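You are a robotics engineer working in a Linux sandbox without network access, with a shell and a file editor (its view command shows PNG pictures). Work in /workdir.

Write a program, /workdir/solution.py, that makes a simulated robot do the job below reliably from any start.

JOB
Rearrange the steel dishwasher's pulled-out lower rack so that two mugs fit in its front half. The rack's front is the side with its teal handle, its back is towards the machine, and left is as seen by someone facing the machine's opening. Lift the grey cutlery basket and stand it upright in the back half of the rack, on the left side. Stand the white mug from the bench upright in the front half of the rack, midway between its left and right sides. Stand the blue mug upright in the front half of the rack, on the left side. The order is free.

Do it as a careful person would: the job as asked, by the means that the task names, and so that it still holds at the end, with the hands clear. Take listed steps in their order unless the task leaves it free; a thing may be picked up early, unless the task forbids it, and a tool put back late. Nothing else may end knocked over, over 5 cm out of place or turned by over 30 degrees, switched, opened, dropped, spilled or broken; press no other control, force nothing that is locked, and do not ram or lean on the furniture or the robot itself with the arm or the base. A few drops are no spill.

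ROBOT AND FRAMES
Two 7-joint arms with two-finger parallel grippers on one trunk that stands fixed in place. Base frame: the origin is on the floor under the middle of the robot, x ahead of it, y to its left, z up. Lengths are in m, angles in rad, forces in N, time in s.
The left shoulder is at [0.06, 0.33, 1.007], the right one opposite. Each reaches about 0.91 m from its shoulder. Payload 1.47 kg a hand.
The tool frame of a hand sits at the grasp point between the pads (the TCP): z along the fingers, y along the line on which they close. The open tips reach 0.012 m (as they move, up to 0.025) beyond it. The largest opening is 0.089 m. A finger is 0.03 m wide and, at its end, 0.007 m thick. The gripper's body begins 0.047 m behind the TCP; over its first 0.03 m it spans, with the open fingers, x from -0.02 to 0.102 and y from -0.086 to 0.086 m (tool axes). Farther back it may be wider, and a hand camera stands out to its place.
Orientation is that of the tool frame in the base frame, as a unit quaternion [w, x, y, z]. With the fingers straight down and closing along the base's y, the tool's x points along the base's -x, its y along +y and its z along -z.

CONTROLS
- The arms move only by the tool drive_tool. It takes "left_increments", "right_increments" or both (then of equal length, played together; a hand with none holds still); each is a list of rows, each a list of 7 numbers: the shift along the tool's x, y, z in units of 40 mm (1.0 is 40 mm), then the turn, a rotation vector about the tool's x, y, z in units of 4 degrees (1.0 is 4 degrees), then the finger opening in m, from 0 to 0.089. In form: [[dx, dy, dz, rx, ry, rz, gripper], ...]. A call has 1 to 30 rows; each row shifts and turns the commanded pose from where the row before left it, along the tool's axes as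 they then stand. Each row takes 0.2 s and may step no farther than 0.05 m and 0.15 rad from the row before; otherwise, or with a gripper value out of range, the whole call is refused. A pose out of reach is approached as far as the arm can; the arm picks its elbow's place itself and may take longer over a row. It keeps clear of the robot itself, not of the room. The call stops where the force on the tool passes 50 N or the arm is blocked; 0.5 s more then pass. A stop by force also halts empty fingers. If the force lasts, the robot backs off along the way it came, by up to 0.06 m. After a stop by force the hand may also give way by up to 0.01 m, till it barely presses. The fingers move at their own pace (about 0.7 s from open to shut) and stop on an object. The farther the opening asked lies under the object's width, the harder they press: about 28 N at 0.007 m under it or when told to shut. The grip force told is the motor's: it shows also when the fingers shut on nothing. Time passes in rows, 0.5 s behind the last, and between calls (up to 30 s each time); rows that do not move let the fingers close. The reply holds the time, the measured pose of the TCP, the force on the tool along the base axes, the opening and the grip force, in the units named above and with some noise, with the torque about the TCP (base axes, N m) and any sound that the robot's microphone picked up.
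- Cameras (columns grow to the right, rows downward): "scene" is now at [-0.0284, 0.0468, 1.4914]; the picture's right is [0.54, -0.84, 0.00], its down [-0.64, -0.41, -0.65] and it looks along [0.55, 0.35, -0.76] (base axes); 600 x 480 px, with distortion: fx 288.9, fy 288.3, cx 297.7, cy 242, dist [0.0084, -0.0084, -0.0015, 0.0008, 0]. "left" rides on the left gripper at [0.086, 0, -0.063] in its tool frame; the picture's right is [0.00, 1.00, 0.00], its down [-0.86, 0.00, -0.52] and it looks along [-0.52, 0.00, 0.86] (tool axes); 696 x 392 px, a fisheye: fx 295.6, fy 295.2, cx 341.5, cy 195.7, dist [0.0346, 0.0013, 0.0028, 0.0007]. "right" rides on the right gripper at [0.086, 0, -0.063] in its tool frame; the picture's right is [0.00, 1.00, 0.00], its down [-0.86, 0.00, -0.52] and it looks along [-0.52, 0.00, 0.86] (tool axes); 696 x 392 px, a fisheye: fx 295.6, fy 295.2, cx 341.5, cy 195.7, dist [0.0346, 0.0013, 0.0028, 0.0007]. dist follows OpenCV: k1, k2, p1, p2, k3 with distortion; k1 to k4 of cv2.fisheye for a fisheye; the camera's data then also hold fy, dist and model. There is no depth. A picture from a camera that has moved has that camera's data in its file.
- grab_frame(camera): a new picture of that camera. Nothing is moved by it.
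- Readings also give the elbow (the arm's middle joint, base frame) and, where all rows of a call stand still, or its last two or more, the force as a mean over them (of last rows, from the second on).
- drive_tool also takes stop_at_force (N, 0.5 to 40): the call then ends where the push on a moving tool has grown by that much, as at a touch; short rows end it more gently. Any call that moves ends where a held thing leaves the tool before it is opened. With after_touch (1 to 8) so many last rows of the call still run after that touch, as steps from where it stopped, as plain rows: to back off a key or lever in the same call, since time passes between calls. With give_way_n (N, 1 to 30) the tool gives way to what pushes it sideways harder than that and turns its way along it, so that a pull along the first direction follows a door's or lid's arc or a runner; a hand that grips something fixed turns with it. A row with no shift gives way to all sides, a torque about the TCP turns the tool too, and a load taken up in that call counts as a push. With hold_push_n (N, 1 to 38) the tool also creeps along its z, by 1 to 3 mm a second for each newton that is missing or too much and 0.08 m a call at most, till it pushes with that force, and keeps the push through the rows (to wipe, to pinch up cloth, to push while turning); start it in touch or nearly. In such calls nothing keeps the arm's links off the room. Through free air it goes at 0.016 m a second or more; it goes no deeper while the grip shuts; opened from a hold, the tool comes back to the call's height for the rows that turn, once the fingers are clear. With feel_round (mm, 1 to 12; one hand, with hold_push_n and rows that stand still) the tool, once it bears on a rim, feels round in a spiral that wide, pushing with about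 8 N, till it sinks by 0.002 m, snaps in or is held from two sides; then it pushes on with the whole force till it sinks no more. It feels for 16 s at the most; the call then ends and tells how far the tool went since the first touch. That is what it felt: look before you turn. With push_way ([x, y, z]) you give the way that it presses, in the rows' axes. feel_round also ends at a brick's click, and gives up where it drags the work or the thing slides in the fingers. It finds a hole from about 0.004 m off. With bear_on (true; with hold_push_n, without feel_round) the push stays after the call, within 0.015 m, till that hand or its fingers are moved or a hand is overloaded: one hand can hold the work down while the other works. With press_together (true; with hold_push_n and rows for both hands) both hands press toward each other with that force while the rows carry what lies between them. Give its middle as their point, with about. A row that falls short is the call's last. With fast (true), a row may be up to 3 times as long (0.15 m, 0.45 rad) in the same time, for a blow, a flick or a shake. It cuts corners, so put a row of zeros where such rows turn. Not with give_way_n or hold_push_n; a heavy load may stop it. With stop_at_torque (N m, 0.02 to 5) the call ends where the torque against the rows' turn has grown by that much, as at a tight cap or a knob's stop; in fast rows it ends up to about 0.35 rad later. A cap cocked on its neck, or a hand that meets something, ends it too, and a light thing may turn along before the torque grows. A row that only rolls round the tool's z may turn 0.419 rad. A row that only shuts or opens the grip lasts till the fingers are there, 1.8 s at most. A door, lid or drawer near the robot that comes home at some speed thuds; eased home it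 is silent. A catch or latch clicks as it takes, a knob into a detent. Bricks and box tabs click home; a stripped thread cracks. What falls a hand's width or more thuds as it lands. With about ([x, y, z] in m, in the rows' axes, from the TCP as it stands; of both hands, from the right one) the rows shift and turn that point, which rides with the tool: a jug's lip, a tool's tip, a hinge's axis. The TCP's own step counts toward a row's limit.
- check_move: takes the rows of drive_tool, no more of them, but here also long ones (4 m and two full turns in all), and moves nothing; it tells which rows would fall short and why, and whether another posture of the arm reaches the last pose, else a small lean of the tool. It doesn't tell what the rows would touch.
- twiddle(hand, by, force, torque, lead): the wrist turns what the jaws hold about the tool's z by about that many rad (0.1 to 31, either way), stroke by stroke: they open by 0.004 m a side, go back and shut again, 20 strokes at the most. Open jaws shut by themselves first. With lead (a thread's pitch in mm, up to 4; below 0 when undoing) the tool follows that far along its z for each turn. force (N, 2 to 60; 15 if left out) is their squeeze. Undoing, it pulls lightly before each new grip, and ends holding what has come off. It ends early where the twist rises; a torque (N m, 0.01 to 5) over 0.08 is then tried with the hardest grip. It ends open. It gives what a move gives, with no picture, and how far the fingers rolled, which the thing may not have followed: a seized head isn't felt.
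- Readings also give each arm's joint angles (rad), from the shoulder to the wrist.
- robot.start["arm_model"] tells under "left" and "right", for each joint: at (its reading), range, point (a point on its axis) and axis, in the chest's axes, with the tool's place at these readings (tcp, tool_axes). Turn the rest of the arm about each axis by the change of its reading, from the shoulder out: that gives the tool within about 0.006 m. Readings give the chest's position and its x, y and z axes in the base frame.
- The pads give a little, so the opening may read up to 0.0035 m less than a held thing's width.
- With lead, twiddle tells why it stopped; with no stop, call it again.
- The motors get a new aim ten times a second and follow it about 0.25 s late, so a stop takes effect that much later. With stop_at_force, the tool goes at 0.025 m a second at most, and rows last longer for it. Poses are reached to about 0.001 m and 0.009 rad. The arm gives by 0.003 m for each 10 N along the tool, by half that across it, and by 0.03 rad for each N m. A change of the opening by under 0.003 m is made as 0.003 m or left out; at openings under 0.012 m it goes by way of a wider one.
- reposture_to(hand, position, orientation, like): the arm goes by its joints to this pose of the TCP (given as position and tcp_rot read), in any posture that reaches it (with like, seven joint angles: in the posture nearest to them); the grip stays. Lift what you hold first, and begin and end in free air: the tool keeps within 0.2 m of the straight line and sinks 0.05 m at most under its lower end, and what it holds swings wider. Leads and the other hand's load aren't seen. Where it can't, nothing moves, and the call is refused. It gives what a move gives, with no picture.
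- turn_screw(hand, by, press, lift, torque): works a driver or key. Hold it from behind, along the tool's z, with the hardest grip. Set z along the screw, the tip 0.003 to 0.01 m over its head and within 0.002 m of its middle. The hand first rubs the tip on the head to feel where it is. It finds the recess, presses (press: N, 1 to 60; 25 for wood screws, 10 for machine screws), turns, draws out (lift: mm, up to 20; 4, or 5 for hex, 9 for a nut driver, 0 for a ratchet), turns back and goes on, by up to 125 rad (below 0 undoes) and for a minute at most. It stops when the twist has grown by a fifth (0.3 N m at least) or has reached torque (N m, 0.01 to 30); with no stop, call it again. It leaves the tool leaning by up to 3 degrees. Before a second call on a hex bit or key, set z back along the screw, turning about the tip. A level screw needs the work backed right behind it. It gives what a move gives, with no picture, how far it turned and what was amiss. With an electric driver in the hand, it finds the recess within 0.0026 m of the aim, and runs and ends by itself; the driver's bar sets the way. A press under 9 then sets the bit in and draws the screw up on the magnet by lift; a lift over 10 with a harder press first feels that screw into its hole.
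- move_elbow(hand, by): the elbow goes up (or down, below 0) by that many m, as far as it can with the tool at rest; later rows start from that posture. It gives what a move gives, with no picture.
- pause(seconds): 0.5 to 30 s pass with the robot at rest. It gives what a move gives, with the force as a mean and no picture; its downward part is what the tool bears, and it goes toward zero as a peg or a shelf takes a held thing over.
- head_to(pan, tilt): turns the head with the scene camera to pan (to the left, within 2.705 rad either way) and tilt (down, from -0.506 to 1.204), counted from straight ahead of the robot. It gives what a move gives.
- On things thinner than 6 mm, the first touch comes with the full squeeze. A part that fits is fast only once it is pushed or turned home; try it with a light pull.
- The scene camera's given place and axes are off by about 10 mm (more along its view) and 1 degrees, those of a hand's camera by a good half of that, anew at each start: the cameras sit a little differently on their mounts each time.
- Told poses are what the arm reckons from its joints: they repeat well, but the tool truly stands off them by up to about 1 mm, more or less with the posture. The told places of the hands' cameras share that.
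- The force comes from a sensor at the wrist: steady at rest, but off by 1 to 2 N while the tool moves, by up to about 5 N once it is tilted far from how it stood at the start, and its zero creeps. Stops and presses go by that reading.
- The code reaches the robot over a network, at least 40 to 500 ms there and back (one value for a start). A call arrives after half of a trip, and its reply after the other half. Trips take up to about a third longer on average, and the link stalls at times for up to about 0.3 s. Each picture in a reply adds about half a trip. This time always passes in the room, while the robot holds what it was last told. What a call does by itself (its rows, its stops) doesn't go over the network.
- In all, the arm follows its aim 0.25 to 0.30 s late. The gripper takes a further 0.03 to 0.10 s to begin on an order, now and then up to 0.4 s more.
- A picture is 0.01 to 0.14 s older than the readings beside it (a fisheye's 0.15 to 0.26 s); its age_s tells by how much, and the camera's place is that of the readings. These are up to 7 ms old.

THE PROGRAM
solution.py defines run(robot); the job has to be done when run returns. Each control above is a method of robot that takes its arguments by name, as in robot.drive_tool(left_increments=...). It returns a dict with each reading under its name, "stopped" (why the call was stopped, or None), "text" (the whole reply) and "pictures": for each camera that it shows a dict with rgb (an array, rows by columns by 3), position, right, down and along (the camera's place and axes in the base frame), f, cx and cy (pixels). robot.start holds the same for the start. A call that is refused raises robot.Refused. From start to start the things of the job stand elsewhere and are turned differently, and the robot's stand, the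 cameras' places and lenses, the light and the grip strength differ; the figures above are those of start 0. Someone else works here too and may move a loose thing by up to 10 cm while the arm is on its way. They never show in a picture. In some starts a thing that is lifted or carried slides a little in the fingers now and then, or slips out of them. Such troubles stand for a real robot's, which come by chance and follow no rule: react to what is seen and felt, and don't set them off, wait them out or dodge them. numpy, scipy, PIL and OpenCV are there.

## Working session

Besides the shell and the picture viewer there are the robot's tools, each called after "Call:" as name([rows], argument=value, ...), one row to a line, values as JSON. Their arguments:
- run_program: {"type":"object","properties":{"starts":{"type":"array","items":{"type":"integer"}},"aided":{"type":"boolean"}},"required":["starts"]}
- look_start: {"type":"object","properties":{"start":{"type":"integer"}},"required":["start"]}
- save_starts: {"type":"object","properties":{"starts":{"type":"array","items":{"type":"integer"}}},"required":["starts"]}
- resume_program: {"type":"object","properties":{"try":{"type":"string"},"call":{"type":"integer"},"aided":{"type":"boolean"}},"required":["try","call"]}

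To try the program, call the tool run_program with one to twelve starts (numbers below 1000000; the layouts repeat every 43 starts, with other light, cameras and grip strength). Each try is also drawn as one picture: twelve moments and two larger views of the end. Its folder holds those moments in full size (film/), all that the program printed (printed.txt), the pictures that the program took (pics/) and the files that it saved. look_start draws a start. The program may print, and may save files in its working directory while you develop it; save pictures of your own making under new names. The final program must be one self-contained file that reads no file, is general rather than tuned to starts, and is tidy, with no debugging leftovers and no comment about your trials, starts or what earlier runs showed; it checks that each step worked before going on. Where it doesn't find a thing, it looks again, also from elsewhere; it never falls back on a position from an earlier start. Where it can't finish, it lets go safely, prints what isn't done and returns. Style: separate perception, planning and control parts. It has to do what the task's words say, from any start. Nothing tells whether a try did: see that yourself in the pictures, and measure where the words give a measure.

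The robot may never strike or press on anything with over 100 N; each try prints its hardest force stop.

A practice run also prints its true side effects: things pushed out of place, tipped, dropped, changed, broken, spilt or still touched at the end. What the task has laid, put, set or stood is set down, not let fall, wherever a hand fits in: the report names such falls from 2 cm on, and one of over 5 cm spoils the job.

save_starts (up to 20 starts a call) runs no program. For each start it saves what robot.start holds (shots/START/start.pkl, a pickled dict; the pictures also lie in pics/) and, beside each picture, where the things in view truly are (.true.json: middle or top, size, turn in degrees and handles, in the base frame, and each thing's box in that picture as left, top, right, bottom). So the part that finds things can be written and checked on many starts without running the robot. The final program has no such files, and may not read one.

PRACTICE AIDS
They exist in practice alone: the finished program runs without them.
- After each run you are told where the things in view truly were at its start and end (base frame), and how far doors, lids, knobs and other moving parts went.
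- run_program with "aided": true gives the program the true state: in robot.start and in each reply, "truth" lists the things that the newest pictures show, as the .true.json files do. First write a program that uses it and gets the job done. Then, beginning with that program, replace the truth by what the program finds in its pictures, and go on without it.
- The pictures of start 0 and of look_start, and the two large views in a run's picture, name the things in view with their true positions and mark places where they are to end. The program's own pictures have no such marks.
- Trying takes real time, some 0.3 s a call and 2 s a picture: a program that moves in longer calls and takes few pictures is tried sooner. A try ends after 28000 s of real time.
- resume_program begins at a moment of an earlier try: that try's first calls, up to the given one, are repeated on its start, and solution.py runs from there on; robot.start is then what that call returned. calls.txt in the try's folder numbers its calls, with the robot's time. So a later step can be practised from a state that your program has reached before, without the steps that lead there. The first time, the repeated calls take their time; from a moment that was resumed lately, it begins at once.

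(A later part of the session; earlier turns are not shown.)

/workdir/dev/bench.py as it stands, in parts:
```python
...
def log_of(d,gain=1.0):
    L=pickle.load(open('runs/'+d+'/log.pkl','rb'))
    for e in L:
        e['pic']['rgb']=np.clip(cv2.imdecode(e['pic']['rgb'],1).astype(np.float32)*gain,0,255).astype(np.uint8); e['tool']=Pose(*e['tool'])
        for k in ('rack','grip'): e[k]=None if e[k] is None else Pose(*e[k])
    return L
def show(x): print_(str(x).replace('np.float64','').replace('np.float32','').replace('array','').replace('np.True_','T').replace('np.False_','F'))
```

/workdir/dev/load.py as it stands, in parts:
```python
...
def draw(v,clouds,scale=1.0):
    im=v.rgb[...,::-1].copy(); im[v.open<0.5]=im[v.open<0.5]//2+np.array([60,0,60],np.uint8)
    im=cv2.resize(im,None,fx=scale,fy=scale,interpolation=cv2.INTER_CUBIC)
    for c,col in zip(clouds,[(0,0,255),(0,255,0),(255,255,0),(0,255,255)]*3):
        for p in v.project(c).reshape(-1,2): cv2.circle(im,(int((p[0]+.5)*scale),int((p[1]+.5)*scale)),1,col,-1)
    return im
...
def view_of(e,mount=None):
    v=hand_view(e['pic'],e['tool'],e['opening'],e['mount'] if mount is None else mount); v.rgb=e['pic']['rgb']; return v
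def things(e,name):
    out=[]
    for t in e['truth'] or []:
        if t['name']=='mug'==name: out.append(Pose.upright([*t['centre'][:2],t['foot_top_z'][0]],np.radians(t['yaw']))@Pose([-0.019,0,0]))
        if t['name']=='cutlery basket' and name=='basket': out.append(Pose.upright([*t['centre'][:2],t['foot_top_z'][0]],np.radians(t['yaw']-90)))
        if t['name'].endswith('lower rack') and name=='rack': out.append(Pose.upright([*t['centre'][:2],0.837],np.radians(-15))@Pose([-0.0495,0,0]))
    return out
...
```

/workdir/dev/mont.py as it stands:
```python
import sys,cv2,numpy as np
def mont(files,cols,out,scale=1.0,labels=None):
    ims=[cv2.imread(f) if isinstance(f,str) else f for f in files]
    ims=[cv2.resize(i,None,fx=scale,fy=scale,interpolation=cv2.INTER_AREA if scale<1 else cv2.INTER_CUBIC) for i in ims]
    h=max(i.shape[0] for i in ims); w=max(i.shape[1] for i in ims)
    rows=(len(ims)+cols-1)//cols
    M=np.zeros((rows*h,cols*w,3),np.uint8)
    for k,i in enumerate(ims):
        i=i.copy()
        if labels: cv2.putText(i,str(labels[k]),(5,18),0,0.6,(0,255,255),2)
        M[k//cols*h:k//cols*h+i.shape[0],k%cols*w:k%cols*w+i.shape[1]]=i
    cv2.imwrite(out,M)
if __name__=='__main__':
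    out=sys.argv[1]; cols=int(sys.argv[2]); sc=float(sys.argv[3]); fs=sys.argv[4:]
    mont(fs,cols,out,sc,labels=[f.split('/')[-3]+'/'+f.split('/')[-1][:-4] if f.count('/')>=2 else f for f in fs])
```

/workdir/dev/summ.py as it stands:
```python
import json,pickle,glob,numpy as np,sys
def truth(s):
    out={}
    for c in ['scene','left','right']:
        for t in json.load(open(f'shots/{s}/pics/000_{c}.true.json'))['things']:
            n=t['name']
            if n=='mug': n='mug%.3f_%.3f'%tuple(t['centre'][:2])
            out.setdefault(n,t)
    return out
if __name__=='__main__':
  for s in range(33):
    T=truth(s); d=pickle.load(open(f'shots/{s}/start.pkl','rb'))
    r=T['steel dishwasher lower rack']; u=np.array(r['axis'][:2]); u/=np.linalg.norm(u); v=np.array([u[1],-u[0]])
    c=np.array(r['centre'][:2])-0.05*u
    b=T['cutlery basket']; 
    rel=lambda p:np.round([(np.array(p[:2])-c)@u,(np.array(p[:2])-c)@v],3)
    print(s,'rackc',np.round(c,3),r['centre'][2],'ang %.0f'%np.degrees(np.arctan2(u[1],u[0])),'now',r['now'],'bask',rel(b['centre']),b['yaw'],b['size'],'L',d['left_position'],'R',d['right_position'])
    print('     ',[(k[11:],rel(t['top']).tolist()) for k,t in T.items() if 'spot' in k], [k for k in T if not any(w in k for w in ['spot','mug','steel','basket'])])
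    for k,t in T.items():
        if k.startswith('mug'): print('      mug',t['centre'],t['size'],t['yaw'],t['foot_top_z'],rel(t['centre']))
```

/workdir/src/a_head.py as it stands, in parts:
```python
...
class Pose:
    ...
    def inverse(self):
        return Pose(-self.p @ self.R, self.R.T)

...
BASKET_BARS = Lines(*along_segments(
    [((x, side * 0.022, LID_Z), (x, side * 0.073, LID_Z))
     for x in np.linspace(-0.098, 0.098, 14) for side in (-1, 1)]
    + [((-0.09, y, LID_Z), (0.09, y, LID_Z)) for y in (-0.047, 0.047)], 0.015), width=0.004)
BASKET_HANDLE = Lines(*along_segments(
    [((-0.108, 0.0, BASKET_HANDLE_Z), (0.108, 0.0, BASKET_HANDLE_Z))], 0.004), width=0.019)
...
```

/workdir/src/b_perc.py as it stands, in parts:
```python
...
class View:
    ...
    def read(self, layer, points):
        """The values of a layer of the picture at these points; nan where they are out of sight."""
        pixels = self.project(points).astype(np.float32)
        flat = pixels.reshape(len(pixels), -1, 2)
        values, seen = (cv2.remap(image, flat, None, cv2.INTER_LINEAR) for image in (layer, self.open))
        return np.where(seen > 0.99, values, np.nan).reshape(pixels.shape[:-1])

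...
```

Call:
run_program(starts=[48,49,50,51,52,54,72,86], aided=true)

```text
start 48: the program ran to its end; ended at 309 s after 187 calls; force stops 0; side effects: none; picture: runs/029_start48/film.png
truly, at the start (base frame, m): cutlery basket middle [0.414, 0.754, 0.946], turned 75.0 degrees; lower rack back left spot top [0.173, 0.628, 0.837], turned 75.0 degrees; mug middle [0.443, 0.295, 0.757], turned 67.0 degrees; lower rack front middle spot top [0.406, 0.727, 0.837], turned 75.0 degrees; mug middle [0.487, 0.118, 0.757], turned 123.0 degrees; lower rack front left spot top [0.367, 0.577, 0.837], turned 75.0 degrees; left basket lid middle [0.401, 0.707, 0.965], turned to -0.0 degrees (shut 0.0, open 86.0); right basket lid middle [0.426, 0.801, 0.965], turned to -0.0 degrees (shut 0.0, open 86.0); steel dishwasher lower rack middle [0.357, 0.74, 0.88], slid to 0.525 (shut 0.0, open 0.525); steel dishwasher cover release key middle [0.597, 0.585, 0.812], slid to -0.0 (shut 0.0, open 0.002); steel dishwasher door middle [0.384, 0.733, 0.764], turned to 90.0 degrees (shut 0.0, open 90.0)
truly, at the end (base frame, m): cutlery basket middle [0.173, 0.634, 0.946], turned 75.0 degrees; mug middle [0.505, 0.72, 0.884], turned 75.0 degrees; lower rack front middle spot top [0.406, 0.727, 0.837], turned 75.0 degrees; mug middle [0.456, 0.534, 0.884], turned -106.0 degrees; lower rack front left spot top [0.367, 0.577, 0.837], turned 75.0 degrees; steel dishwasher cover release key middle [0.597, 0.585, 0.812], slid to -0.0 (shut 0.0, open 0.002); left basket lid middle [0.161, 0.587, 0.965], turned to -0.0 degrees (shut 0.0, open 86.0); steel dishwasher lower rack middle [0.357, 0.74, 0.88], slid to 0.5249 (shut 0.0, open 0.525); steel dishwasher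 tablet cover middle [0.627, 0.697, 0.814], slid to 0.066 (shut 0.0, open 0.066); right basket lid middle [0.186, 0.681, 0.965], turned to -0.0 degrees (shut 0.0, open 86.0)
truly, parts that move: left basket lid turns from 0 (shut) to 86 (open) degrees: -0 at the start, -0 to -0 on the way, -0 at the end; right basket lid turns from 0 (shut) to 86 (open) degrees: -0 at the start, -0 to -0 on the way, -0 at the end; steel dishwasher lower rack slides from 0 (shut) to 525 (open) mm: 525 at the start, 524.9 to 525 on the way, 524.9 at the end; steel dishwasher cover release key slides from 0 (shut) to 2 (open) mm: -0 at the start, -0 to -0 on the way, -0 at the end; steel dishwasher door turns from 0 (shut) to 90 (open) degrees: 90 at the start, 90 to 90 on the way, 90 at the end; steel dishwasher tablet cover slides from 0 (shut) to 66 (open) mm: 66 at the start, 66 to 66 on the way, 66 at the end; steel dishwasher upper rack slides from 0 (shut) to 440 (open) mm: 0 at the start, 0 to 0 on the way, 0 at the end; front cup shelf turns from 0 (shut) to 95 (open) degrees: -0 at the start, -0 to -0 on the way, -0 at the end

start 49: the program ran to its end; ended at 345 s after 210 calls; force stops 0; side effects: none; picture: runs/029_start49/film.png
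truly, at the start (base frame, m): cutlery basket middle [0.414, 0.754, 0.946], turned 75.0 degrees; lower rack back left spot top [0.173, 0.628, 0.837], turned 75.0 degrees; mug middle [0.45, 0.289, 0.757], turned 6.0 degrees; lower rack front middle spot top [0.406, 0.727, 0.837], turned 75.0 degrees; mug middle [0.494, 0.126, 0.757], turned 97.0 degrees; lower rack front left spot top [0.367, 0.577, 0.837], turned 75.0 degrees; left basket lid middle [0.401, 0.707, 0.965], turned to -0.0 degrees (shut 0.0, open 86.0); right basket lid middle [0.426, 0.801, 0.965], turned to -0.0 degrees (shut 0.0, open 86.0); steel dishwasher lower rack middle [0.357, 0.74, 0.88], slid to 0.525 (shut 0.0, open 0.525); steel dishwasher upper rack middle [-0.155, 0.826, 1.185], slid to 0.0 (shut 0.0, open 0.44); steel dishwasher door middle [0.384, 0.733, 0.764], turned to 90.0 degrees (shut 0.0, open 90.0); steel dishwasher salt cap middle [-0.067, 0.677, 0.778], turned 90.0 degrees
truly, at the end (base frame, m): cutlery basket middle [0.172, 0.633, 0.946], turned 75.0 degrees; mug middle [0.511, 0.717, 0.884], turned 55.0 degrees; lower rack front middle spot top [0.406, 0.727, 0.837], turned 75.0 degrees; mug middle [0.45, 0.538, 0.884], turned -124.0 degrees; lower rack front left spot top [0.367, 0.577, 0.837], turned 75.0 degrees; steel dishwasher cover release key middle [0.597, 0.585, 0.812], slid to -0.0 (shut 0.0, open 0.002); left basket lid middle [0.16, 0.586, 0.965], turned to -0.0 degrees (shut 0.0, open 86.0); steel dishwasher lower rack middle [0.357, 0.74, 0.88], slid to 0.525 (shut 0.0, open 0.525); steel dishwasher tablet cover middle [0.627, 0.697, 0.814], slid to 0.066 (shut 0.0, open 0.066); right basket lid middle [0.185, 0.68, 0.965], turned to -0.0 degrees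 (shut 0.0, open 86.0); used tumbler middle [0.565, 0.272, 0.756], turned 90.0 degrees
truly, parts that move: left basket lid turns from 0 (shut) to 86 (open) degrees: -0 at the start, -0 to -0 on the way, -0 at the end; right basket lid turns from 0 (shut) to 86 (open) degrees: -0 at the start, -0 to -0 on the way, -0 at the end; steel dishwasher lower rack slides from 0 (shut) to 525 (open) mm: 525 at the start, 525 to 525 on the way, 525 at the end; steel dishwasher upper rack slides from 0 (shut) to 440 (open) mm: 0 at the start, 0 to 0 on the way, 0 at the end; steel dishwasher door turns from 0 (shut) to 90 (open) degrees: 90 at the start, 90 to 90 on the way, 90 at the end; steel dishwasher cover release key slides from 0 (shut) to 2 (open) mm: -0 at the start, -0 to -0 on the way, -0 at the end; steel dishwasher tablet cover slides from 0 (shut) to 66 (open) mm: 66 at the start, 66 to 66 on the way, 66 at the end
blue: it is no longer where it was seen

start 50: the program ran to its end; ended at 297 s after 214 calls; force stops 0; side effects: none; picture: runs/029_start50/film.png
truly, at the start (base frame, m): cutlery basket middle [0.414, 0.854, 0.946], turned 75.0 degrees; lower rack back left spot top [0.174, 0.728, 0.837], turned 75.0 degrees; mug middle [0.427, 0.287, 0.757], turned 144.0 degrees; mug middle [0.5, 0.118, 0.757], turned 90.0 degrees; lower rack front left spot top [0.367, 0.677, 0.837], turned 75.0 degrees; left basket lid middle [0.401, 0.807, 0.965], turned to -0.0 degrees (shut 0.0, open 86.0); steel dishwasher lower rack middle [0.358, 0.84, 0.88], slid to 0.525 (shut 0.0, open 0.525); right basket lid middle [0.426, 0.901, 0.965], turned to -0.0 degrees (shut 0.0, open 86.0); dinner plate middle [0.532, -0.123, 0.735],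 turned 130.0 degrees; dinner plate middle [0.531, -0.124, 0.729], turned 110.0 degrees
truly, at the end (base frame, m): cutlery basket middle [0.182, 0.73, 0.946], turned 75.0 degrees; mug middle [0.507, 0.819, 0.884], turned 68.0 degrees; lower rack front middle spot top [0.407, 0.827, 0.837], turned 75.0 degrees; mug middle [0.456, 0.635, 0.884], turned -105.0 degrees; lower rack front left spot top [0.367, 0.677, 0.837], turned 75.0 degrees; steel dishwasher cover release key middle [0.598, 0.685, 0.812], slid to -0.0 (shut 0.0, open 0.002); used tumbler middle [0.585, 0.315, 0.756], turned 90.0 degrees
truly, parts that move: left basket lid turns from 0 (shut) to 86 (open) degrees: -0 at the start, -0 to -0 on the way, -0 at the end; steel dishwasher lower rack slides from 0 (shut) to 525 (open) mm: 525 at the start, 525 to 525 on the way, 525 at the end; right basket lid turns from 0 (shut) to 86 (open) degrees: -0 at the start, -0 to -0 on the way, -0 at the end; steel dishwasher cover release key slides from 0 (shut) to 2 (open) mm: -0 at the start, -0 to -0 on the way, -0 at the end; steel dishwasher door turns from 0 (shut) to 90 (open) degrees: 90 at the start, 90 to 90 on the way, 90 at the end; steel dishwasher tablet cover slides from 0 (shut) to 66 (open) mm: 66 at the start, 66 to 66 on the way, 66 at the end
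STOP 52.5 stopped (left hand): the held thing left the tool; the commanded pose is now the measured one [ 0.0839 -0.0989  0.2923] [-0.23, 0.208, -0.735, 1.379, -0.003, 1.627, 1.934]
basket: stopped (left hand): the held thing left the tool; the commanded pose is now the measured one

start 51: the program ran to its end; ended at 273 s after 206 calls; force stops 0; side effects: none; picture: runs/029_start51/film.png
truly, at the start (base frame, m): cutlery basket middle [0.364, 0.804, 0.946], turned 75.0 degrees; lower rack back left spot top [0.123, 0.678, 0.837], turned 75.0 degrees; mug middle [0.376, 0.266, 0.757], turned -103.0 degrees; mug middle [0.444, 0.117, 0.757], turned 0.0 degrees; lower rack front left spot top [0.317, 0.627, 0.837], turned 75.0 degrees; left basket lid middle [0.351, 0.757, 0.965], turned to -0.0 degrees (shut 0.0, open 86.0); steel dishwasher upper rack middle [-0.205, 0.876, 1.185], slid to 0.0 (shut 0.0, open 0.44); steel dishwasher lower rack middle [0.307, 0.79, 0.88], slid to 0.525 (shut 0.0, open 0.525); steel dishwasher salt cap middle [-0.117, 0.727, 0.778], turned 90.0 degrees; right basket lid middle [0.376, 0.851, 0.965], turned to -0.0 degrees (shut 0.0, open 86.0)
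truly, at the end (base frame, m): cutlery basket middle [0.123, 0.682, 0.946], turned 75.0 degrees; mug middle [0.462, 0.768, 0.884], turned 55.0 degrees; lower rack front middle spot top [0.356, 0.777, 0.837], turned 75.0 degrees; mug middle [0.404, 0.586, 0.884], turned -113.0 degrees; lower rack front left spot top [0.317, 0.627, 0.837], turned 75.0 degrees; steel dishwasher cover release key middle [0.547, 0.635, 0.812], slid to -0.0 (shut 0.0, open 0.002)
truly, parts that move: left basket lid turns from 0 (shut) to 86 (open) degrees: -0 at the start, -0 to -0 on the way, -0 at the end; steel dishwasher upper rack slides from 0 (shut) to 440 (open) mm: 0 at the start, 0 to 0 on the way, 0 at the end; steel dishwasher lower rack slides from 0 (shut) to 525 (open) mm: 525 at the start, 524.9 to 525 on the way, 524.9 at the end; right basket lid turns from 0 (shut) to 86 (open) degrees: -0 at the start, -0 to -0 on the way, -0 at the end; steel dishwasher cover release key slides from 0 (shut) to 2 (open) mm: -0 at the start, -0 to -0 on the way, -0 at the end; steel dishwasher tablet cover slides from 0 (shut) to 66 (open) mm: 66 at the start, 66 to 66 on the way, 66 at the end; steel dishwasher door turns from 0 (shut) to 90 (open) degrees: 90 at the start, 90 to 90 on the way, 90 at the end; front cup shelf turns from 0 (shut) to 95 (open) degrees: -0 at the start, -0 to -0 on the way, -0 at the end

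start 52: the program ran to its end; ended at 236 s after 185 calls; force stops 0; side effects: none; picture: runs/029_start52/film.png
truly, at the start (base frame, m): cutlery basket middle [0.414, 0.754, 0.946], turned 75.0 degrees; lower rack back left spot top [0.173, 0.628, 0.837], turned 75.0 degrees; mug middle [0.434, 0.324, 0.757], turned 30.0 degrees; lower rack front middle spot top [0.406, 0.727, 0.837], turned 75.0 degrees; mug middle [0.461, 0.078, 0.757], turned -14.0 degrees; lower rack front left spot top [0.367, 0.577, 0.837], turned 75.0 degrees; left basket lid middle [0.401, 0.707, 0.965], turned to -0.0 degrees (shut 0.0, open 86.0); right basket lid middle [0.426, 0.801, 0.965], turned to -0.0 degrees (shut 0.0, open 86.0); steel dishwasher lower rack middle [0.357, 0.74, 0.88], slid to 0.525 (shut 0.0, open 0.525); steel dishwasher upper rack middle [-0.155, 0.826, 1.185], slid to 0.0 (shut 0.0, open 0.44); steel dishwasher door middle [0.384, 0.733, 0.764], turned to 90.0 degrees (shut 0.0, open 90.0)
truly, at the end (base frame, m): cutlery basket middle [0.17, 0.634, 0.946], turned 75.0 degrees; mug middle [0.509, 0.716, 0.884], turned 55.0 degrees; lower rack front middle spot top [0.406, 0.727, 0.837], turned 75.0 degrees; mug middle [0.454, 0.535, 0.884], turned -105.0 degrees; lower rack front left spot top [0.366, 0.577, 0.837], turned 75.0 degrees; steel dishwasher cover release key middle [0.597, 0.585, 0.812], slid to -0.0 (shut 0.0, open 0.002); steel dishwasher lower rack middle [0.357, 0.74, 0.88], slid to 0.5248 (shut 0.0, open 0.525); left basket lid middle [0.158, 0.587, 0.965], turned to -0.0 degrees (shut 0.0, open 86.0); steel dishwasher tablet cover middle [0.627, 0.697, 0.814], slid to 0.066 (shut 0.0, open 0.066);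 right basket lid middle [0.183, 0.681, 0.965], turned to -0.0 degrees (shut 0.0, open 86.0)
truly, parts that move: left basket lid turns from 0 (shut) to 86 (open) degrees: -0 at the start, -0 to -0 on the way, -0 at the end; right basket lid turns from 0 (shut) to 86 (open) degrees: -0 at the start, -0 to -0 on the way, -0 at the end; steel dishwasher lower rack slides from 0 (shut) to 525 (open) mm: 525 at the start, 524.8 to 525 on the way, 524.8 at the end; steel dishwasher upper rack slides from 0 (shut) to 440 (open) mm: 0 at the start, 0 to 0 on the way, 0 at the end; steel dishwasher door turns from 0 (shut) to 90 (open) degrees: 90 at the start, 90 to 90 on the way, 90 at the end; steel dishwasher cover release key slides from 0 (shut) to 2 (open) mm: -0 at the start, -0 to -0 on the way, -0 at the end; steel dishwasher tablet cover slides from 0 (shut) to 66 (open) mm: 66 at the start, 66 to 66 on the way, 66 at the end

start 54: the program ran to its end; ended at 303 s after 219 calls; force stops 0; side effects: none; picture: runs/029_start54/film.png
truly, at the start (base frame, m): cutlery basket middle [0.414, 0.754, 0.946], turned 75.0 degrees; lower rack back left spot top [0.174, 0.628, 0.837], turned 75.0 degrees; mug middle [0.42, 0.278, 0.757], turned -61.0 degrees; lower rack front middle spot top [0.407, 0.727, 0.837], turned 75.0 degrees; mug middle [0.467, 0.105, 0.757], turned -81.0 degrees; lower rack front left spot top [0.367, 0.577, 0.837], turned 75.0 degrees; left basket lid middle [0.401, 0.707, 0.965], turned to -0.0 degrees (shut 0.0, open 86.0); steel dishwasher lower rack middle [0.358, 0.74, 0.88], slid to 0.525 (shut 0.0, open 0.525); right basket lid middle [0.426, 0.801, 0.965], turned to -0.0 degrees (shut 0.0, open 86.0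); steel dishwasher upper rack middle [-0.155, 0.826, 1.185], slid to 0.0 (shut 0.0, open 0.44); steel dishwasher door middle [0.384, 0.733, 0.764], turned to 90.0 degrees (shut 0.0, open 90.0); steel dishwasher salt cap middle [-0.067, 0.677, 0.778], turned 90.0 degrees; steel dishwasher filter middle [-0.033, 0.844, 0.736], turned 90.0 degrees
truly, at the end (base frame, m): cutlery basket middle [0.176, 0.631, 0.946], turned 75.0 degrees; mug middle [0.504, 0.718, 0.884], turned 68.0 degrees; lower rack front middle spot top [0.407, 0.727, 0.837], turned 75.0 degrees; mug middle [0.453, 0.537, 0.884], turned -118.0 degrees; lower rack front left spot top [0.367, 0.577, 0.837], turned 75.0 degrees; steel dishwasher cover release key middle [0.598, 0.585, 0.812], slid to -0.0 (shut 0.0, open 0.002); left basket lid middle [0.163, 0.584, 0.965], turned to -0.0 degrees (shut 0.0, open 86.0); steel dishwasher lower rack middle [0.358, 0.74, 0.88], slid to 0.525 (shut 0.0, open 0.525); steel dishwasher tablet cover middle [0.628, 0.697, 0.814], slid to 0.066 (shut 0.0, open 0.066); right basket lid middle [0.188, 0.678, 0.965], turned to -0.0 degrees (shut 0.0, open 86.0)
truly, parts that move: left basket lid turns from 0 (shut) to 86 (open) degrees: -0 at the start, -0 to -0 on the way, -0 at the end; steel dishwasher lower rack slides from 0 (shut) to 525 (open) mm: 525 at the start, 525 to 525 on the way, 525 at the end; right basket lid turns from 0 (shut) to 86 (open) degrees: -0 at the start, -0 to -0 on the way, -0 at the end; steel dishwasher upper rack slides from 0 (shut) to 440 (open) mm: 0 at the start, 0 to 0 on the way, 0 at the end; steel dishwasher door turns from 0 (shut) to 90 (open) degrees: 90 at the start, 90 to 90 on the way, 90 at the end; steel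 dishwasher cover release key slides from 0 (shut) to 2 (open) mm: -0 at the start, -0 to -0 on the way, -0 at the end; steel dishwasher tablet cover slides from 0 (shut) to 66 (open) mm: 66 at the start, 66 to 66 on the way, 66 at the end
white: it is no longer where it was seen

start 72: the program ran to its end; ended at 417 s after 237 calls; force stops 0; side effects: none; picture: runs/029_start72/film.png
truly, at the start (base frame, m): cutlery basket middle [0.414, 0.754, 0.946], turned 75.0 degrees; lower rack back left spot top [0.173, 0.628, 0.837], turned 75.0 degrees; mug middle [0.416, 0.357, 0.757], turned -115.0 degrees; mug middle [0.433, 0.129, 0.757], turned -144.0 degrees; lower rack front left spot top [0.367, 0.577, 0.837], turned 75.0 degrees; left basket lid middle [0.401, 0.707, 0.965], turned to -0.0 degrees (shut 0.0, open 86.0); steel dishwasher lower rack middle [0.357, 0.74, 0.88], slid to 0.525 (shut 0.0, open 0.525); right basket lid middle [0.426, 0.801, 0.965], turned to -0.0 degrees (shut 0.0, open 86.0); steel dishwasher door middle [0.384, 0.733, 0.764], turned to 90.0 degrees (shut 0.0, open 90.0); steel dishwasher salt cap middle [-0.067, 0.677, 0.778], turned 90.0 degrees; dinner plate middle [0.512, -0.185, 0.735], turned 130.0 degrees; dinner plate middle [0.511, -0.186, 0.729], turned 110.0 degrees; dinner plate middle [0.51, -0.187, 0.722], turned 90.0 degrees; steel dishwasher filter middle [-0.033, 0.844, 0.736], turned 90.0 degrees; used tumbler middle [0.565, 0.253, 0.756], turned 90.0 degrees
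truly, at the end (base frame, m): cutlery basket middle [0.171, 0.634, 0.946], turned 75.0 degrees; mug middle [0.493, 0.686, 0.884], turned -113.0 degrees; lower rack front middle spot top [0.406, 0.727, 0.837], turned 75.0 degrees; mug middle [0.473, 0.567, 0.884], turned 55.0 degrees; lower rack front left spot top [0.367, 0.577, 0.837], turned 75.0 degrees; steel dishwasher cover release key middle [0.597, 0.585, 0.812], slid to -0.0 (shut 0.0, open 0.002); steel dishwasher lower rack middle [0.357, 0.74, 0.88], slid to 0.525 (shut 0.0, open 0.525); left basket lid middle [0.159, 0.587, 0.965], turned to -0.0 degrees (shut 0.0, open 86.0); steel dishwasher tablet cover middle [0.627, 0.697, 0.814], slid to 0.066 (shut 0.0, open 0.066); right basket lid middle [0.184, 0.681, 0.965], turned to -0.0 degrees (shut 0.0, open 86.0)
truly, parts that move: left basket lid turns from 0 (shut) to 86 (open) degrees: -0 at the start, -0 to -0 on the way, -0 at the end; steel dishwasher lower rack slides from 0 (shut) to 525 (open) mm: 525 at the start, 525 to 525 on the way, 525 at the end; right basket lid turns from 0 (shut) to 86 (open) degrees: -0 at the start, -0 to -0 on the way, -0 at the end; steel dishwasher door turns from 0 (shut) to 90 (open) degrees: 90 at the start, 90 to 90 on the way, 90 at the end; steel dishwasher cover release key slides from 0 (shut) to 2 (open) mm: -0 at the start, -0 to -0 on the way, -0 at the end; steel dishwasher tablet cover slides from 0 (shut) to 66 (open) mm: 66 at the start, 66 to 66 on the way, 66 at the end
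DBG aside [0. 0. 0.] 59.999999999999986 -0.02743240788039133

start 86: the program ran to its end; ended at 299 s after 228 calls; force stops 0; side effects: none; picture: runs/029_start86/film.png
truly, at the start (base frame, m): cutlery basket middle [0.464, 0.804, 0.946], turned 75.0 degrees; lower rack back left spot top [0.224, 0.678, 0.837], turned 75.0 degrees; mug middle [0.481, 0.379, 0.757], turned -89.0 degrees; lower rack front middle spot top [0.457, 0.777, 0.837], turned 75.0 degrees; mug middle [0.514, 0.119, 0.757], turned -11.0 degrees; lower rack front left spot top [0.417, 0.627, 0.837], turned 75.0 degrees; left basket lid middle [0.451, 0.757, 0.965], turned to -0.0 degrees (shut 0.0, open 86.0); steel dishwasher lower rack middle [0.408, 0.79, 0.88], slid to 0.525 (shut 0.0, open 0.525); right basket lid middle [0.476, 0.851, 0.965], turned to -0.0 degrees (shut 0.0, open 86.0); steel dishwasher salt cap middle [-0.017, 0.727, 0.778], turned 90.0 degrees; steel dishwasher door middle [0.434, 0.783, 0.764], turned to 90.0 degrees (shut 0.0, open 90.0)
truly, at the end (base frame, m): cutlery basket middle [0.221, 0.683, 0.946], turned 75.0 degrees; mug middle [0.55, 0.774, 0.884], turned 97.0 degrees; lower rack front middle spot top [0.457, 0.777, 0.837], turned 75.0 degrees; mug middle [0.503, 0.589, 0.884], turned -123.0 degrees; lower rack front left spot top [0.417, 0.627, 0.837], turned 75.0 degrees; steel dishwasher cover release key middle [0.648, 0.635, 0.812], slid to -0.0 (shut 0.0, open 0.002); left basket lid middle [0.209, 0.636, 0.965], turned to -0.0 degrees (shut 0.0, open 86.0); right basket lid middle [0.234, 0.73, 0.965], turned to -0.0 degrees (shut 0.0, open 86.0); steel dishwasher lower rack middle [0.408, 0.79, 0.88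], slid to 0.525 (shut 0.0, open 0.525)
truly, parts that move: left basket lid turns from 0 (shut) to 86 (open) degrees: -0 at the start, -0 to -0 on the way, -0 at the end; steel dishwasher lower rack slides from 0 (shut) to 525 (open) mm: 525 at the start, 525 to 525 on the way, 525 at the end; right basket lid turns from 0 (shut) to 86 (open) degrees: -0 at the start, -0 to -0 on the way, -0 at the end; steel dishwasher door turns from 0 (shut) to 90 (open) degrees: 90 at the start, 90 to 90 on the way, 90 at the end; steel dishwasher cover release key slides from 0 (shut) to 2 (open) mm: -0 at the start, -0 to -0 on the way, -0 at the end; steel dishwasher tablet cover slides from 0 (shut) to 66 (open) mm: 66 at the start, 66 to 66 on the way, 66 at the end
DBG aside [0. 0. 0.] -29.99999999999998 -0.03748503708010696
```

View /workdir/runs/029_start50/film.png

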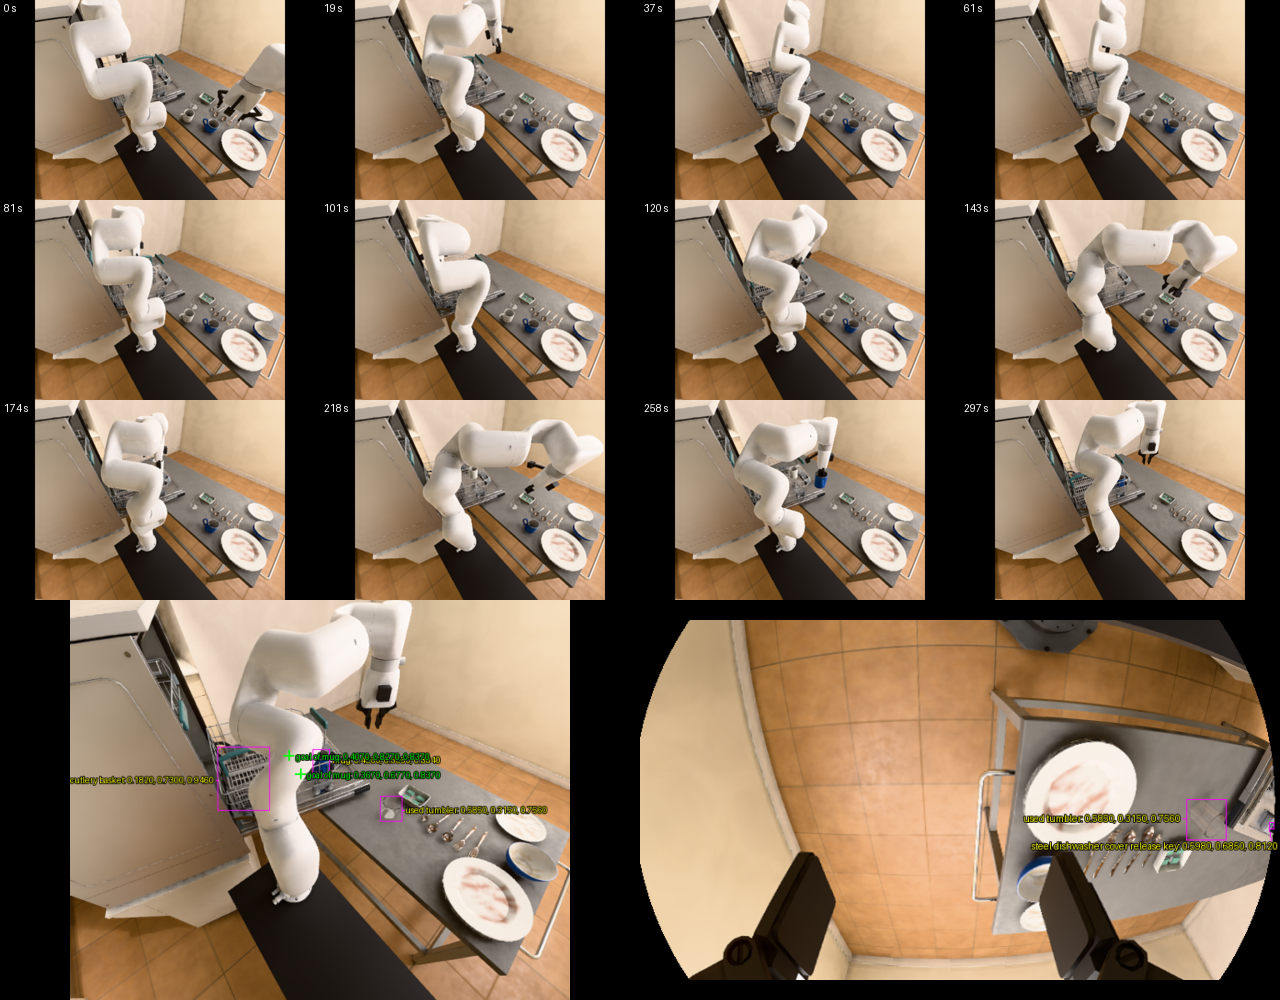

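```bash
cd /workdir && cat runs/029_start50/all.txt | cut -c1-200 | head -70; python3 dev/marg.py 029
```

```text
LOOK 0 find_rack<g<do 14.3 q [-0.417, -0.045, -0.093, 1.51, 0.145, 1.412, -0.517] w 0.0887
DBG spot 0.26 0.06
LOOK 1 survey<find_rack<g 22.2 q [-0.545, -0.014, -0.264, 1.538, 0.0, 1.62, -1.054] w 0.0887
LOOK 2 survey<find_rack<g 28.4 q [-0.546, 0.038, -0.269, 1.477, 0.016, 1.628, 0.511] w 0.0887
LOOK 3 survey<find_rack<g 35.0 q [-0.042, 0.295, -0.791, 1.243, -0.099, 1.857, 2.053] w 0.0887
LOOK 4 survey<find_rack<g 36.9 q [-0.319, 0.546, -0.686, 0.929, -0.014, 1.702, 2.019] w 0.0887
DBG survey [(0.57), (0.48), (0.42)]
ERR survey rack [ 0.  -0.6  0. ] yaw 0.3 tilt 0.0 None
mount [-0.0024  0.0036 -0.0038  0.0042 -0.0008  0.0022]
LOOK 5 locate_basket<g<move_basket 39.4 q [-0.365, 0.524, -0.682, 0.92, 0.009, 1.723, 1.955] w 0.0887
DBG basket [(0.64), (0.24), (0.16), (0.11)] 1.0 0.6 1.0 0.55
ERR locate basket [ 1.9  0.1 -2.1] yaw -89.5 tilt 0.6 0
LOOK 6 confirm<g<take 42.6 q [-0.599, 0.648, -0.614, 0.908, 0.211, 1.592, 1.815] w 0.06
DBG confirm 0.89 0.83 [0.0006 0.0002 0.002 ]
ERR confirm basket [ 2.4  0.1 -2.1] yaw -89.6 tilt 0.6 0
LOOK 7 confirm<g<take 45.9 q [-0.604, 0.696, -0.599, 0.958, 0.223, 1.571, 1.805] w 0.06
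DBG confirm 0.81 0.7 [ 0.0009 -0.0005  0.0017]
ERR confirm basket [ 3.2 -0.7 -2.1] yaw -89.6 tilt 0.6 0
LOOK 8 review_hold<g<carry 50.2 q [-0.394, 0.38, -0.649, 1.168, 0.079, 1.672, 1.888] w 0.0185
DBG held [(0.92), (0.92), (0.92), (0.5), (0.41), (0.34), (0.27), (0.88)] 0.62
ERR held basket [0.5 1.5 1.2] yaw -89.4 tilt 0.9 1
GRIP [-0.0021 -0.0001  0.1977] 172.2
STOP 52.5 stopped (left hand): the held thing left the tool; the commanded pose is now the measured one [ 0.0839 -0.0989  0.2923] [-0.23, 0.208, -0.735, 1.379, -0.003, 1.627, 1.934]
basket: stopped (left hand): the held thing left the tool; the commanded pose is now the measured one
LOOK 9 check_basket<check<attempt 58.0 q [-0.052, 0.175, -0.726, 1.452, -0.41, 1.855, 2.044] w 0.06
DBG basket [(0.08), (-0.07), (-0.08), (-0.11)] 0.33 0.72 0.03 -0.74
LOOK 10 locate_basket<g<move_basket 61.3 q [-0.363, 0.527, -0.693, 0.915, 0.017, 1.728, 1.946] w 0.06
DBG basket [(0.0), (-0.09), (-0.16), (-0.17)] 0.92 0.89 0.91 0.0
ERR locate basket [-13.1   2.6  -2.3] yaw -89.5 tilt 0.1 0
LOOK 11 confirm<g<take 65.2 q [-0.208, 0.265, -0.771, 1.449, 0.026, 1.557, 1.902] w 0.06
DBG confirm 0.88 0.86 [0.0005 0.0012 0.0017]
ERR confirm basket [-12.4   3.6  -2.3] yaw -89.5 tilt 0.1 0
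LOOK 12 confirm<g<take 68.5 q [-0.194, 0.26, -0.764, 1.599, 0.023, 1.412, 1.92] w 0.06
DBG confirm 0.82 0.71 [0.     0.0003 0.002 ]
ERR confirm basket [-12.3   3.9  -2.3] yaw -89.6 tilt 0.1 0
LOOK 13 review_hold<g<carry 72.5 q [-0.082, 0.056, -0.735, 1.531, -0.112, 1.653, 2.047] w 0.0185
DBG held [(0.83), (0.83), (0.83), (0.32), (0.39), (0.45), (0.54), (0.79)] 0.6
ERR held basket [-14.4   4.    1.2] yaw -89.2 tilt 0.9 0
GRIP [-0.001  -0.0005  0.197 ] 171.1
LOOK 14 review_hold<g<carry 75.7 q [-0.456, 0.056, -0.407, 1.499, -0.124, 1.66, 2.009] w 0.0185
DBG held [(0.87), (0.87), (0.87), (0.86), (0.42), (0.3), (0.97), (0.85)] 0.63
ERR held basket [-14.6   5.    0.2] yaw -89.8 tilt 0.9 0
GRIP [-0.0012 -0.0004  0.2   ] 171.6
LOOK 15 review_hold<g<lower 85.6 q [-2.105, -0.271, 0.754, 1.791, 0.038, 1.538, 1.506] w 0.0185
DBG held [(0.87), (0.87), (0.87), (0.87), (0.43), (0.34), (0.97), (0.85)] 0.63
ERR held basket [-13.5   4.8   1.7] yaw -90.0 tilt 0.3 1
GRIP [-0.0009 -0.0006  0.1997] 171.9
DBG track 0.54 0.52 0.37 [-0.0024  0.      0.    ]
LOOK 16 review_hold<g<lower 88.2 q [-2.091, -0.278, 0.738, 1.855, 0.044, 1.487, 1.51] w 0.0185
DBG held [(0.87), (0.87), (0.87), (0.87), (0.43), (0.44), (0.97), (0.85)] 0.63
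ERR held basket [-13.1   3.8   1.9] yaw -89.4 tilt 0.3 1
GRIP [-0.0009 -0.0006  0.1996] 171.7
DBG track 0.59 0.59 0.38 [0.001 0.    0.   ]
DBG lowered True [-0.0012 -0.0006  0.0689] 0.3
LOOK 17 review_hold<g<lower 90.2 q [-2.089, -0.267, 0.735, 1.812, 0.037, 1.524, 1.511] w 0.0185
DBG held [(0.87), (0.87), (0.87), (0.49), (0.46), (0.43), (0.97), (0.86)] 0.63
ERR held basket [-12.3   3.9   2.7] yaw -89.3 tilt 0.4 1
GRIP [-0.0012 -0.0005  0.1995] 171.6
DBG track 0.59 0.59 0.37 [-0.0001  0.      0.    ]
LOOK 18 review_hold<g<lower 95.3 q [-2.077, -0.293, 0.749, 2.063, 0.051, 1.288, 1.515] w 0.0185
DBG held [(0.86), (0.86), (0.86), (0.85), (0.46), (0.44), (0.32), (0.81)] 0.63
ERR held basket [-13.3   4.5   0.7] yaw -89.9 tilt 0.2 0
GRIP [-0.001  -0.0006  0.1998] 171.7
DBG track 0.67 0.67 0.39 [0.0007 0.     0.    ]
DBG lowered True [-0.0053  0.0002  0.0007] 0.2
LOOK 19 check_basket<check<attempt 113.6 q [-0.094, 0.166, -0.677, 1.456, -0.419, 1.855, 2.046] w 0.06
DBG basket [(1.02), (0.33), (-0.52), (-0.69)] 1.0 0.91 1.0 1.0
LOOK 20 locate_mug<move_mug 130.1 q [0.391, -0.11, 0.129, 1.751, -0.337, 1.7, 2.08] w 0.06
DBG rim [0.442 0.276 0.71 ] 0.72 0.98 1.0 nan
DBG rim [0.501 0.102 0.71 ] 0.6 1.0 1.0 0.83
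029_start48 | spot [(0.31, 0.07)] | survey [0.57, 0.42] | rackerr [2.1, -0.3] | bask gap 0.44 sup 0.90 | conf [0.79, 0.89] | held 0.85 | rim 0.58/0.96 | hand [0.34, 0.34] | inspect mug [2.  2.3 0. ] | held mug [0.5 0.5 3. ] | held basket [2.8 0.9 1.2] | gripjump 12.0 tilt 180
029_start49 | spot [(0.18, 0.07)] | survey [0.59, 0.59] | rackerr [2.0, -0.0] | bask gap 0.46 sup 0.90 | conf [0.05, 0.85] | held 0.86 | rim 0.54/0.92 | hand [0.3, 0.3] | inspect mug [2.3 1.3 0. ] | held mug [1.1 0.5 2.5] | held basket [3.  0.9 0.9] | gripjump 8.7 tilt 180
029_start50 | spot [(0.26, 0.06)] | survey [0.57, 0.48] | rackerr [0.0, -0.6] | bask gap 0.09 sup 0.33 | conf [0.81, 0.82] | held 0.83 | rim 0.58/0.98 | hand [0.09, 0.12] | inspect mug [2.3 1.3 0. ] | held mug [0.9 1.1 2. ] | held basket [14.6  5.   2.7] | gripjump 12.8 tilt 180
029_start51 | spot [(0.27, 0.08)] | survey [0.56, 0.56] | rackerr [0.2, -0.4] | bask gap 0.52 sup 0.90 | conf [0.81, 0.9] | held 0.83 | rim 0.61/0.98 | hand [0.1, 0.27] | inspect mug [1.5 2.8 0. ] | held mug [0.9 0.8 2.1] | held basket [2.6 0.7 1.2] | gripjump 5.9 tilt 180
029_start52 | spot [(0.23, 0.07)] | survey [0.5, 0.5] | rackerr [-1.5, -0.7] | bask gap 0.38 sup 0.99 | conf [0.77, 0.97] | held 0.68 | rim 0.59/0.98 | hand [0.08, 0.3] | inspect mug [0.7 3.5 0. ] | held mug [0.6 0.6 2.9] | held basket [1.6 2.1 2.6] | gripjump 4.9 tilt 180
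029_start54 | spot [(0.38, 0.07)] | survey [0.52, 0.43] | rackerr [-0.4, -1.6] | bask gap 0.44 sup 0.99 | conf [0.08, 0.75] | held 0.77 | rim 0.58/0.98 | hand [0.09, 0.13] | inspect mug [2. 2. 0.] | held mug [0.8 1.  1.6] | held basket [0.8 0.9 1.8] | gripjump 15.1 tilt 180
029_start72 | spot [(0.31, 0.08)] | survey [0.58, 0.58] | rackerr [2.2, -0.6] | bask gap 0.51 sup 0.98 | conf [0.74, 0.85] | held 0.91 | rim 0.52/0.90 | hand [0.09, 0.14] | inspect mug [2.4 2.7 0. ] | held mug [1.1 1.7 3.2] | held basket [2.9 0.5 1.2] | gripjump 3.7 tilt 180
029_start86 | spot [(0.22, 0.06)] | survey [0.53, 0.53] | rackerr [-0.2, -0.4] | bask gap 0.29 sup 0.90 | conf [0.79, 0.84] | held 0.90 | rim 0.53/0.88 | hand [0.28, 0.28] | inspect mug [1.9 3.9 0. ] | held mug [1.1 1.9 3.5] | held basket [2.6 0.8 2.6] | gripjump 6.2 tilt 180
```

```bash
cd /workdir && cat dev/load.py; cat dev/bench.py | head -60; grep -n "SLOT_PLAY" src/*.py
```

```text
import sys,json,pickle,glob,time,cv2,numpy as np
sys.path.insert(0,'dev')
np.set_printoptions(suppress=True,precision=4,linewidth=160)
import os
src=''.join(open(f).read() for f in sorted(glob.glob('src/*.py')))
exec(compile(src,'all_src','exec'))
from summ import truth
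def tool_of(d,side='left'):
    w,x,y,z=d[side+'_tcp_rot']; return Pose(d[side+'_position'],Rotation.from_quat([x,y,z,w]).as_matrix())
def true_rack(s):
    r=truth(s%43)['steel dishwasher lower rack']; return Pose.upright([*r['centre'][:2],0.837],np.radians(-15))@Pose([-0.0495,0,0])
def pic(path):
    d=json.load(open(path+'.json')); d['rgb']=cv2.imread(path+'.png')[...,::-1].copy(); return d
CAMR=np.array([[0,1,0],[-0.8552,0,-0.5184],[-0.5184,0,0.8552]]).T
def hv(path,opening,mount=np.zeros(6)):
    d=pic(path); v=View(d); tool=v.told@Pose([0.0863,0,-0.0633],CAMR).inverse()
    h=hand_view(d,tool,opening,mount); h.rgb=d['rgb']; h.tool=tool; return h
def draw(v,clouds,scale=1.0):
    im=v.rgb[...,::-1].copy(); im[v.open<0.5]=im[v.open<0.5]//2+np.array([60,0,60],np.uint8)
    im=cv2.resize(im,None,fx=scale,fy=scale,interpolation=cv2.INTER_CUBIC)
    for c,col in zip(clouds,[(0,0,255),(0,255,0),(255,255,0),(0,255,255)]*3):
        for p in v.project(c).reshape(-1,2): cv2.circle(im,(int((p[0]+.5)*scale),int((p[1]+.5)*scale)),1,col,-1)
    return im
def load_log(run):
    L=pickle.load(open(glob.glob(f'runs/{run:03d}_*')[0]+'/log.pkl','rb'))
    for e in L:
        e['pic']['rgb']=cv2.imdecode(e['pic']['rgb'],1); e['tool']=Pose(*e['tool'])
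        for k in ('rack','grip'): e[k]=None if e[k] is None else Pose(*e[k])
    return L
def view_of(e,mount=None):
    v=hand_view(e['pic'],e['tool'],e['opening'],e['mount'] if mount is None else mount); v.rgb=e['pic']['rgb']; return v
def things(e,name):
    out=[]
    for t in e['truth'] or []:
        if t['name']=='mug'==name: out.append(Pose.upright([*t['centre'][:2],t['foot_top_z'][0]],np.radians(t['yaw']))@Pose([-0.019,0,0]))
        if t['name']=='cutlery basket' and name=='basket': out.append(Pose.upright([*t['centre'][:2],t['foot_top_z'][0]],np.radians(t['yaw']-90)))
        if t['name'].endswith('lower rack') and name=='rack': out.append(Pose.upright([*t['centre'][:2],0.837],np.radians(-15))@Pose([-0.0495,0,0]))
    return out
def crop(v,point,size,clouds=(),out=400):
    c=v.project(point); r=max(12,int(size/np.linalg.norm(point-v.pose.p)*v.focal[0])); s=out/(2*r)
    A=np.array([[s,0,out/2-s*c[0]],[0,s,out/2-s*c[1]]]); im=cv2.warpAffine(v.rgb[...,::-1].copy(),A,(out,out),flags=cv2.INTER_CUBIC)
    for cl,col in zip(clouds,[(0,0,255),(0,255,0),(255,255,0),(0,255,255)]*3):
        for p in v.project(cl).reshape(-1,2)@A[:,:2].T+A[:,2]: cv2.circle(im,(int(round(p[0])),int(round(p[1]))),1,col,-1)
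    return im
from mont import mont
def load_dir(d):
    L=pickle.load(open(glob.glob('runs/'+d+'*')[0]+'/log.pkl','rb'))
    for e in L:
        e['pic']['rgb']=cv2.imdecode(e['pic']['rgb'],1); e['tool']=Pose(*e['tool'])
        for k in ('rack','grip'): e[k]=None if e[k] is None else Pose(*e[k])
    return L
def start_of(s): return pickle.load(open(f'shots/{s%43}/start.pkl','rb'))
exec(open('dev/load.py').read())
from multiprocessing import Pool
print_=print; LOG=[]
def print(*a): LOG.append(a)
def runs(*pats):
    seen={}
    for d in sorted(sum((glob.glob('runs/'+p+'*') for p in pats),[])):
        if os.path.exists(d+'/log.pkl'): seen[int(d.split('start')[1])]=d[5:]
    return seen
def exposed(e,mean_to,L):
    if mean_to is None: return e
    s=int(e['start']); g=mean_to/np.asarray(pickle.load(open(f'shots/{s}/start.pkl','rb'))['pictures']['left']['rgb'])[60:330,150:550].mean()
    e=dict(e); e['pic']=dict(e['pic']); e['pic']['rgb']=np.clip(e['pic']['rgb'].astype(np.float32)*g,0,255).astype(np.uint8); return e
def log_of(d,gain=1.0):
    L=pickle.load(open('runs/'+d+'/log.pkl','rb'))
    for e in L:
        e['pic']['rgb']=np.clip(cv2.imdecode(e['pic']['rgb'],1).astype(np.float32)*gain,0,255).astype(np.uint8); e['tool']=Pose(*e['tool'])
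        for k in ('rack','grip'): e[k]=None if e[k] is None else Pose(*e[k])
    return L
def show(x): print_(str(x).replace('np.float64','').replace('np.float32','').replace('array','').replace('np.True_','T').replace('np.False_','F'))
src/a_head.py:186:SLOT_PLAY = 0.004
src/c_plan.py:101:OVER_TINES = [(Pose([BASKET_SEATS_X[half], 0.0, 0.0]), (SLOT_PLAY, 0.2)) for half in ("front", "back")]
src/e_job.py:234:        basket = find_basket(self.look(), self.rack @ BASKET_GOAL, (SLOT_PLAY, 0.07))
```

```bash
cd /workdir && grep -n "DBG basket" -B16 -A3 src/b_perc.py; cat > dev/t32.py <<'E'
exec(open('dev/bench.py').read())
L=log_of('029_start50')
for i in (5,9,10,11,12,18,19):
    e=L[i]; b=things(e,'basket'); 
    if b:
        p=e['rack'].inverse()@b[0]; show((i,e['tag'],p.p,np.degrees(p.yaw).round(1)))
ims=[]
for i in (9,10,19):
    e=L[i]; v=view_of(e); b=things(e,'basket')[0]
    ims.append(draw(v,[b(BASKET_BARS.points),b(BASKET_HANDLE.points)],1.3))
cv2.imwrite('v/a.png',np.vstack(ims))
E
python3 dev/t32.py
```

```text
249-    print('DBG track', round(stayed.support, 2), round(moved.support, 2), round(fit.coverage, 2), (rack.inverse() @ fit.pose).p.round(4))
250-    return fit.pose if fit.support > 0.45 and fit.coverage > 0.2 else rack
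251-
252-
253-def find_basket(view, frame, half, yaws=(0.0,)):
254-    """The basket's pose within `half` of the frame's origin and turned by about one of `yaws`, or None."""
255-    guesses = []
256-    for yaw in yaws:
257-        rough = best_of(sweep(view, BASKET_HANDLE, frame @ Pose.upright((0, 0, 0), yaw), half, view.teal, cap=0.5))
258-        lids = view.without(rough(BASKET_HANDLE_SKIN))
259-        peaks = sweep(lids, BASKET_BARS, rough, (min(half[0], 0.032), 0.014), step=0.001)
260-        guesses += [(score + 0.2 * handle_match(view, BASKET_HANDLE, pose), pose) for score, pose in peaks[:4]]
261-    guess = best_of(guesses)
262-    lids = view.without(guess(BASKET_HANDLE_SKIN))
263-    fit = align([lids], BASKET_BARS, guess, (0.004, 0.004, 0.003, 0.01, 0.01, 0.08))
264-    teal = mean_seen(view.read(view.teal, fit.pose(BASKET_HANDLE.points)), 10)
265:    print('DBG basket', sorted((round(s, 2) for s, _ in guesses), reverse=True)[:4], round(fit.support, 2), round(fit.coverage, 2), round(teal, 2), round(handle_match(view, BASKET_HANDLE, fit.pose), 2))
266-    return fit.pose if fit.support > 0.6 and fit.coverage > 0.25 and teal > 0.4 else None
267-
268-
(5, 'locate_basket<g<move_basket', ([0.0999, 0.0281, 0.    ]), (-0.3))
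(9, 'check_basket<check<attempt', ([ 0.103, -0.09 ,  0.   ]), (-1.3))
(10, 'locate_basket<g<move_basket', ([ 0.103, -0.09 ,  0.   ]), (-1.3))
(11, 'confirm<g<take', ([ 0.103, -0.09 ,  0.   ]), (-1.3))
(12, 'confirm<g<take', ([ 0.103, -0.09 ,  0.   ]), (-1.3))
(18, 'review_hold<g<lower', ([-0.0912, -0.1518,  0.    ]), (-0.3))
(19, 'check_basket<check<attempt', ([-0.0922, -0.1508,  0.    ]), (-0.3))
```

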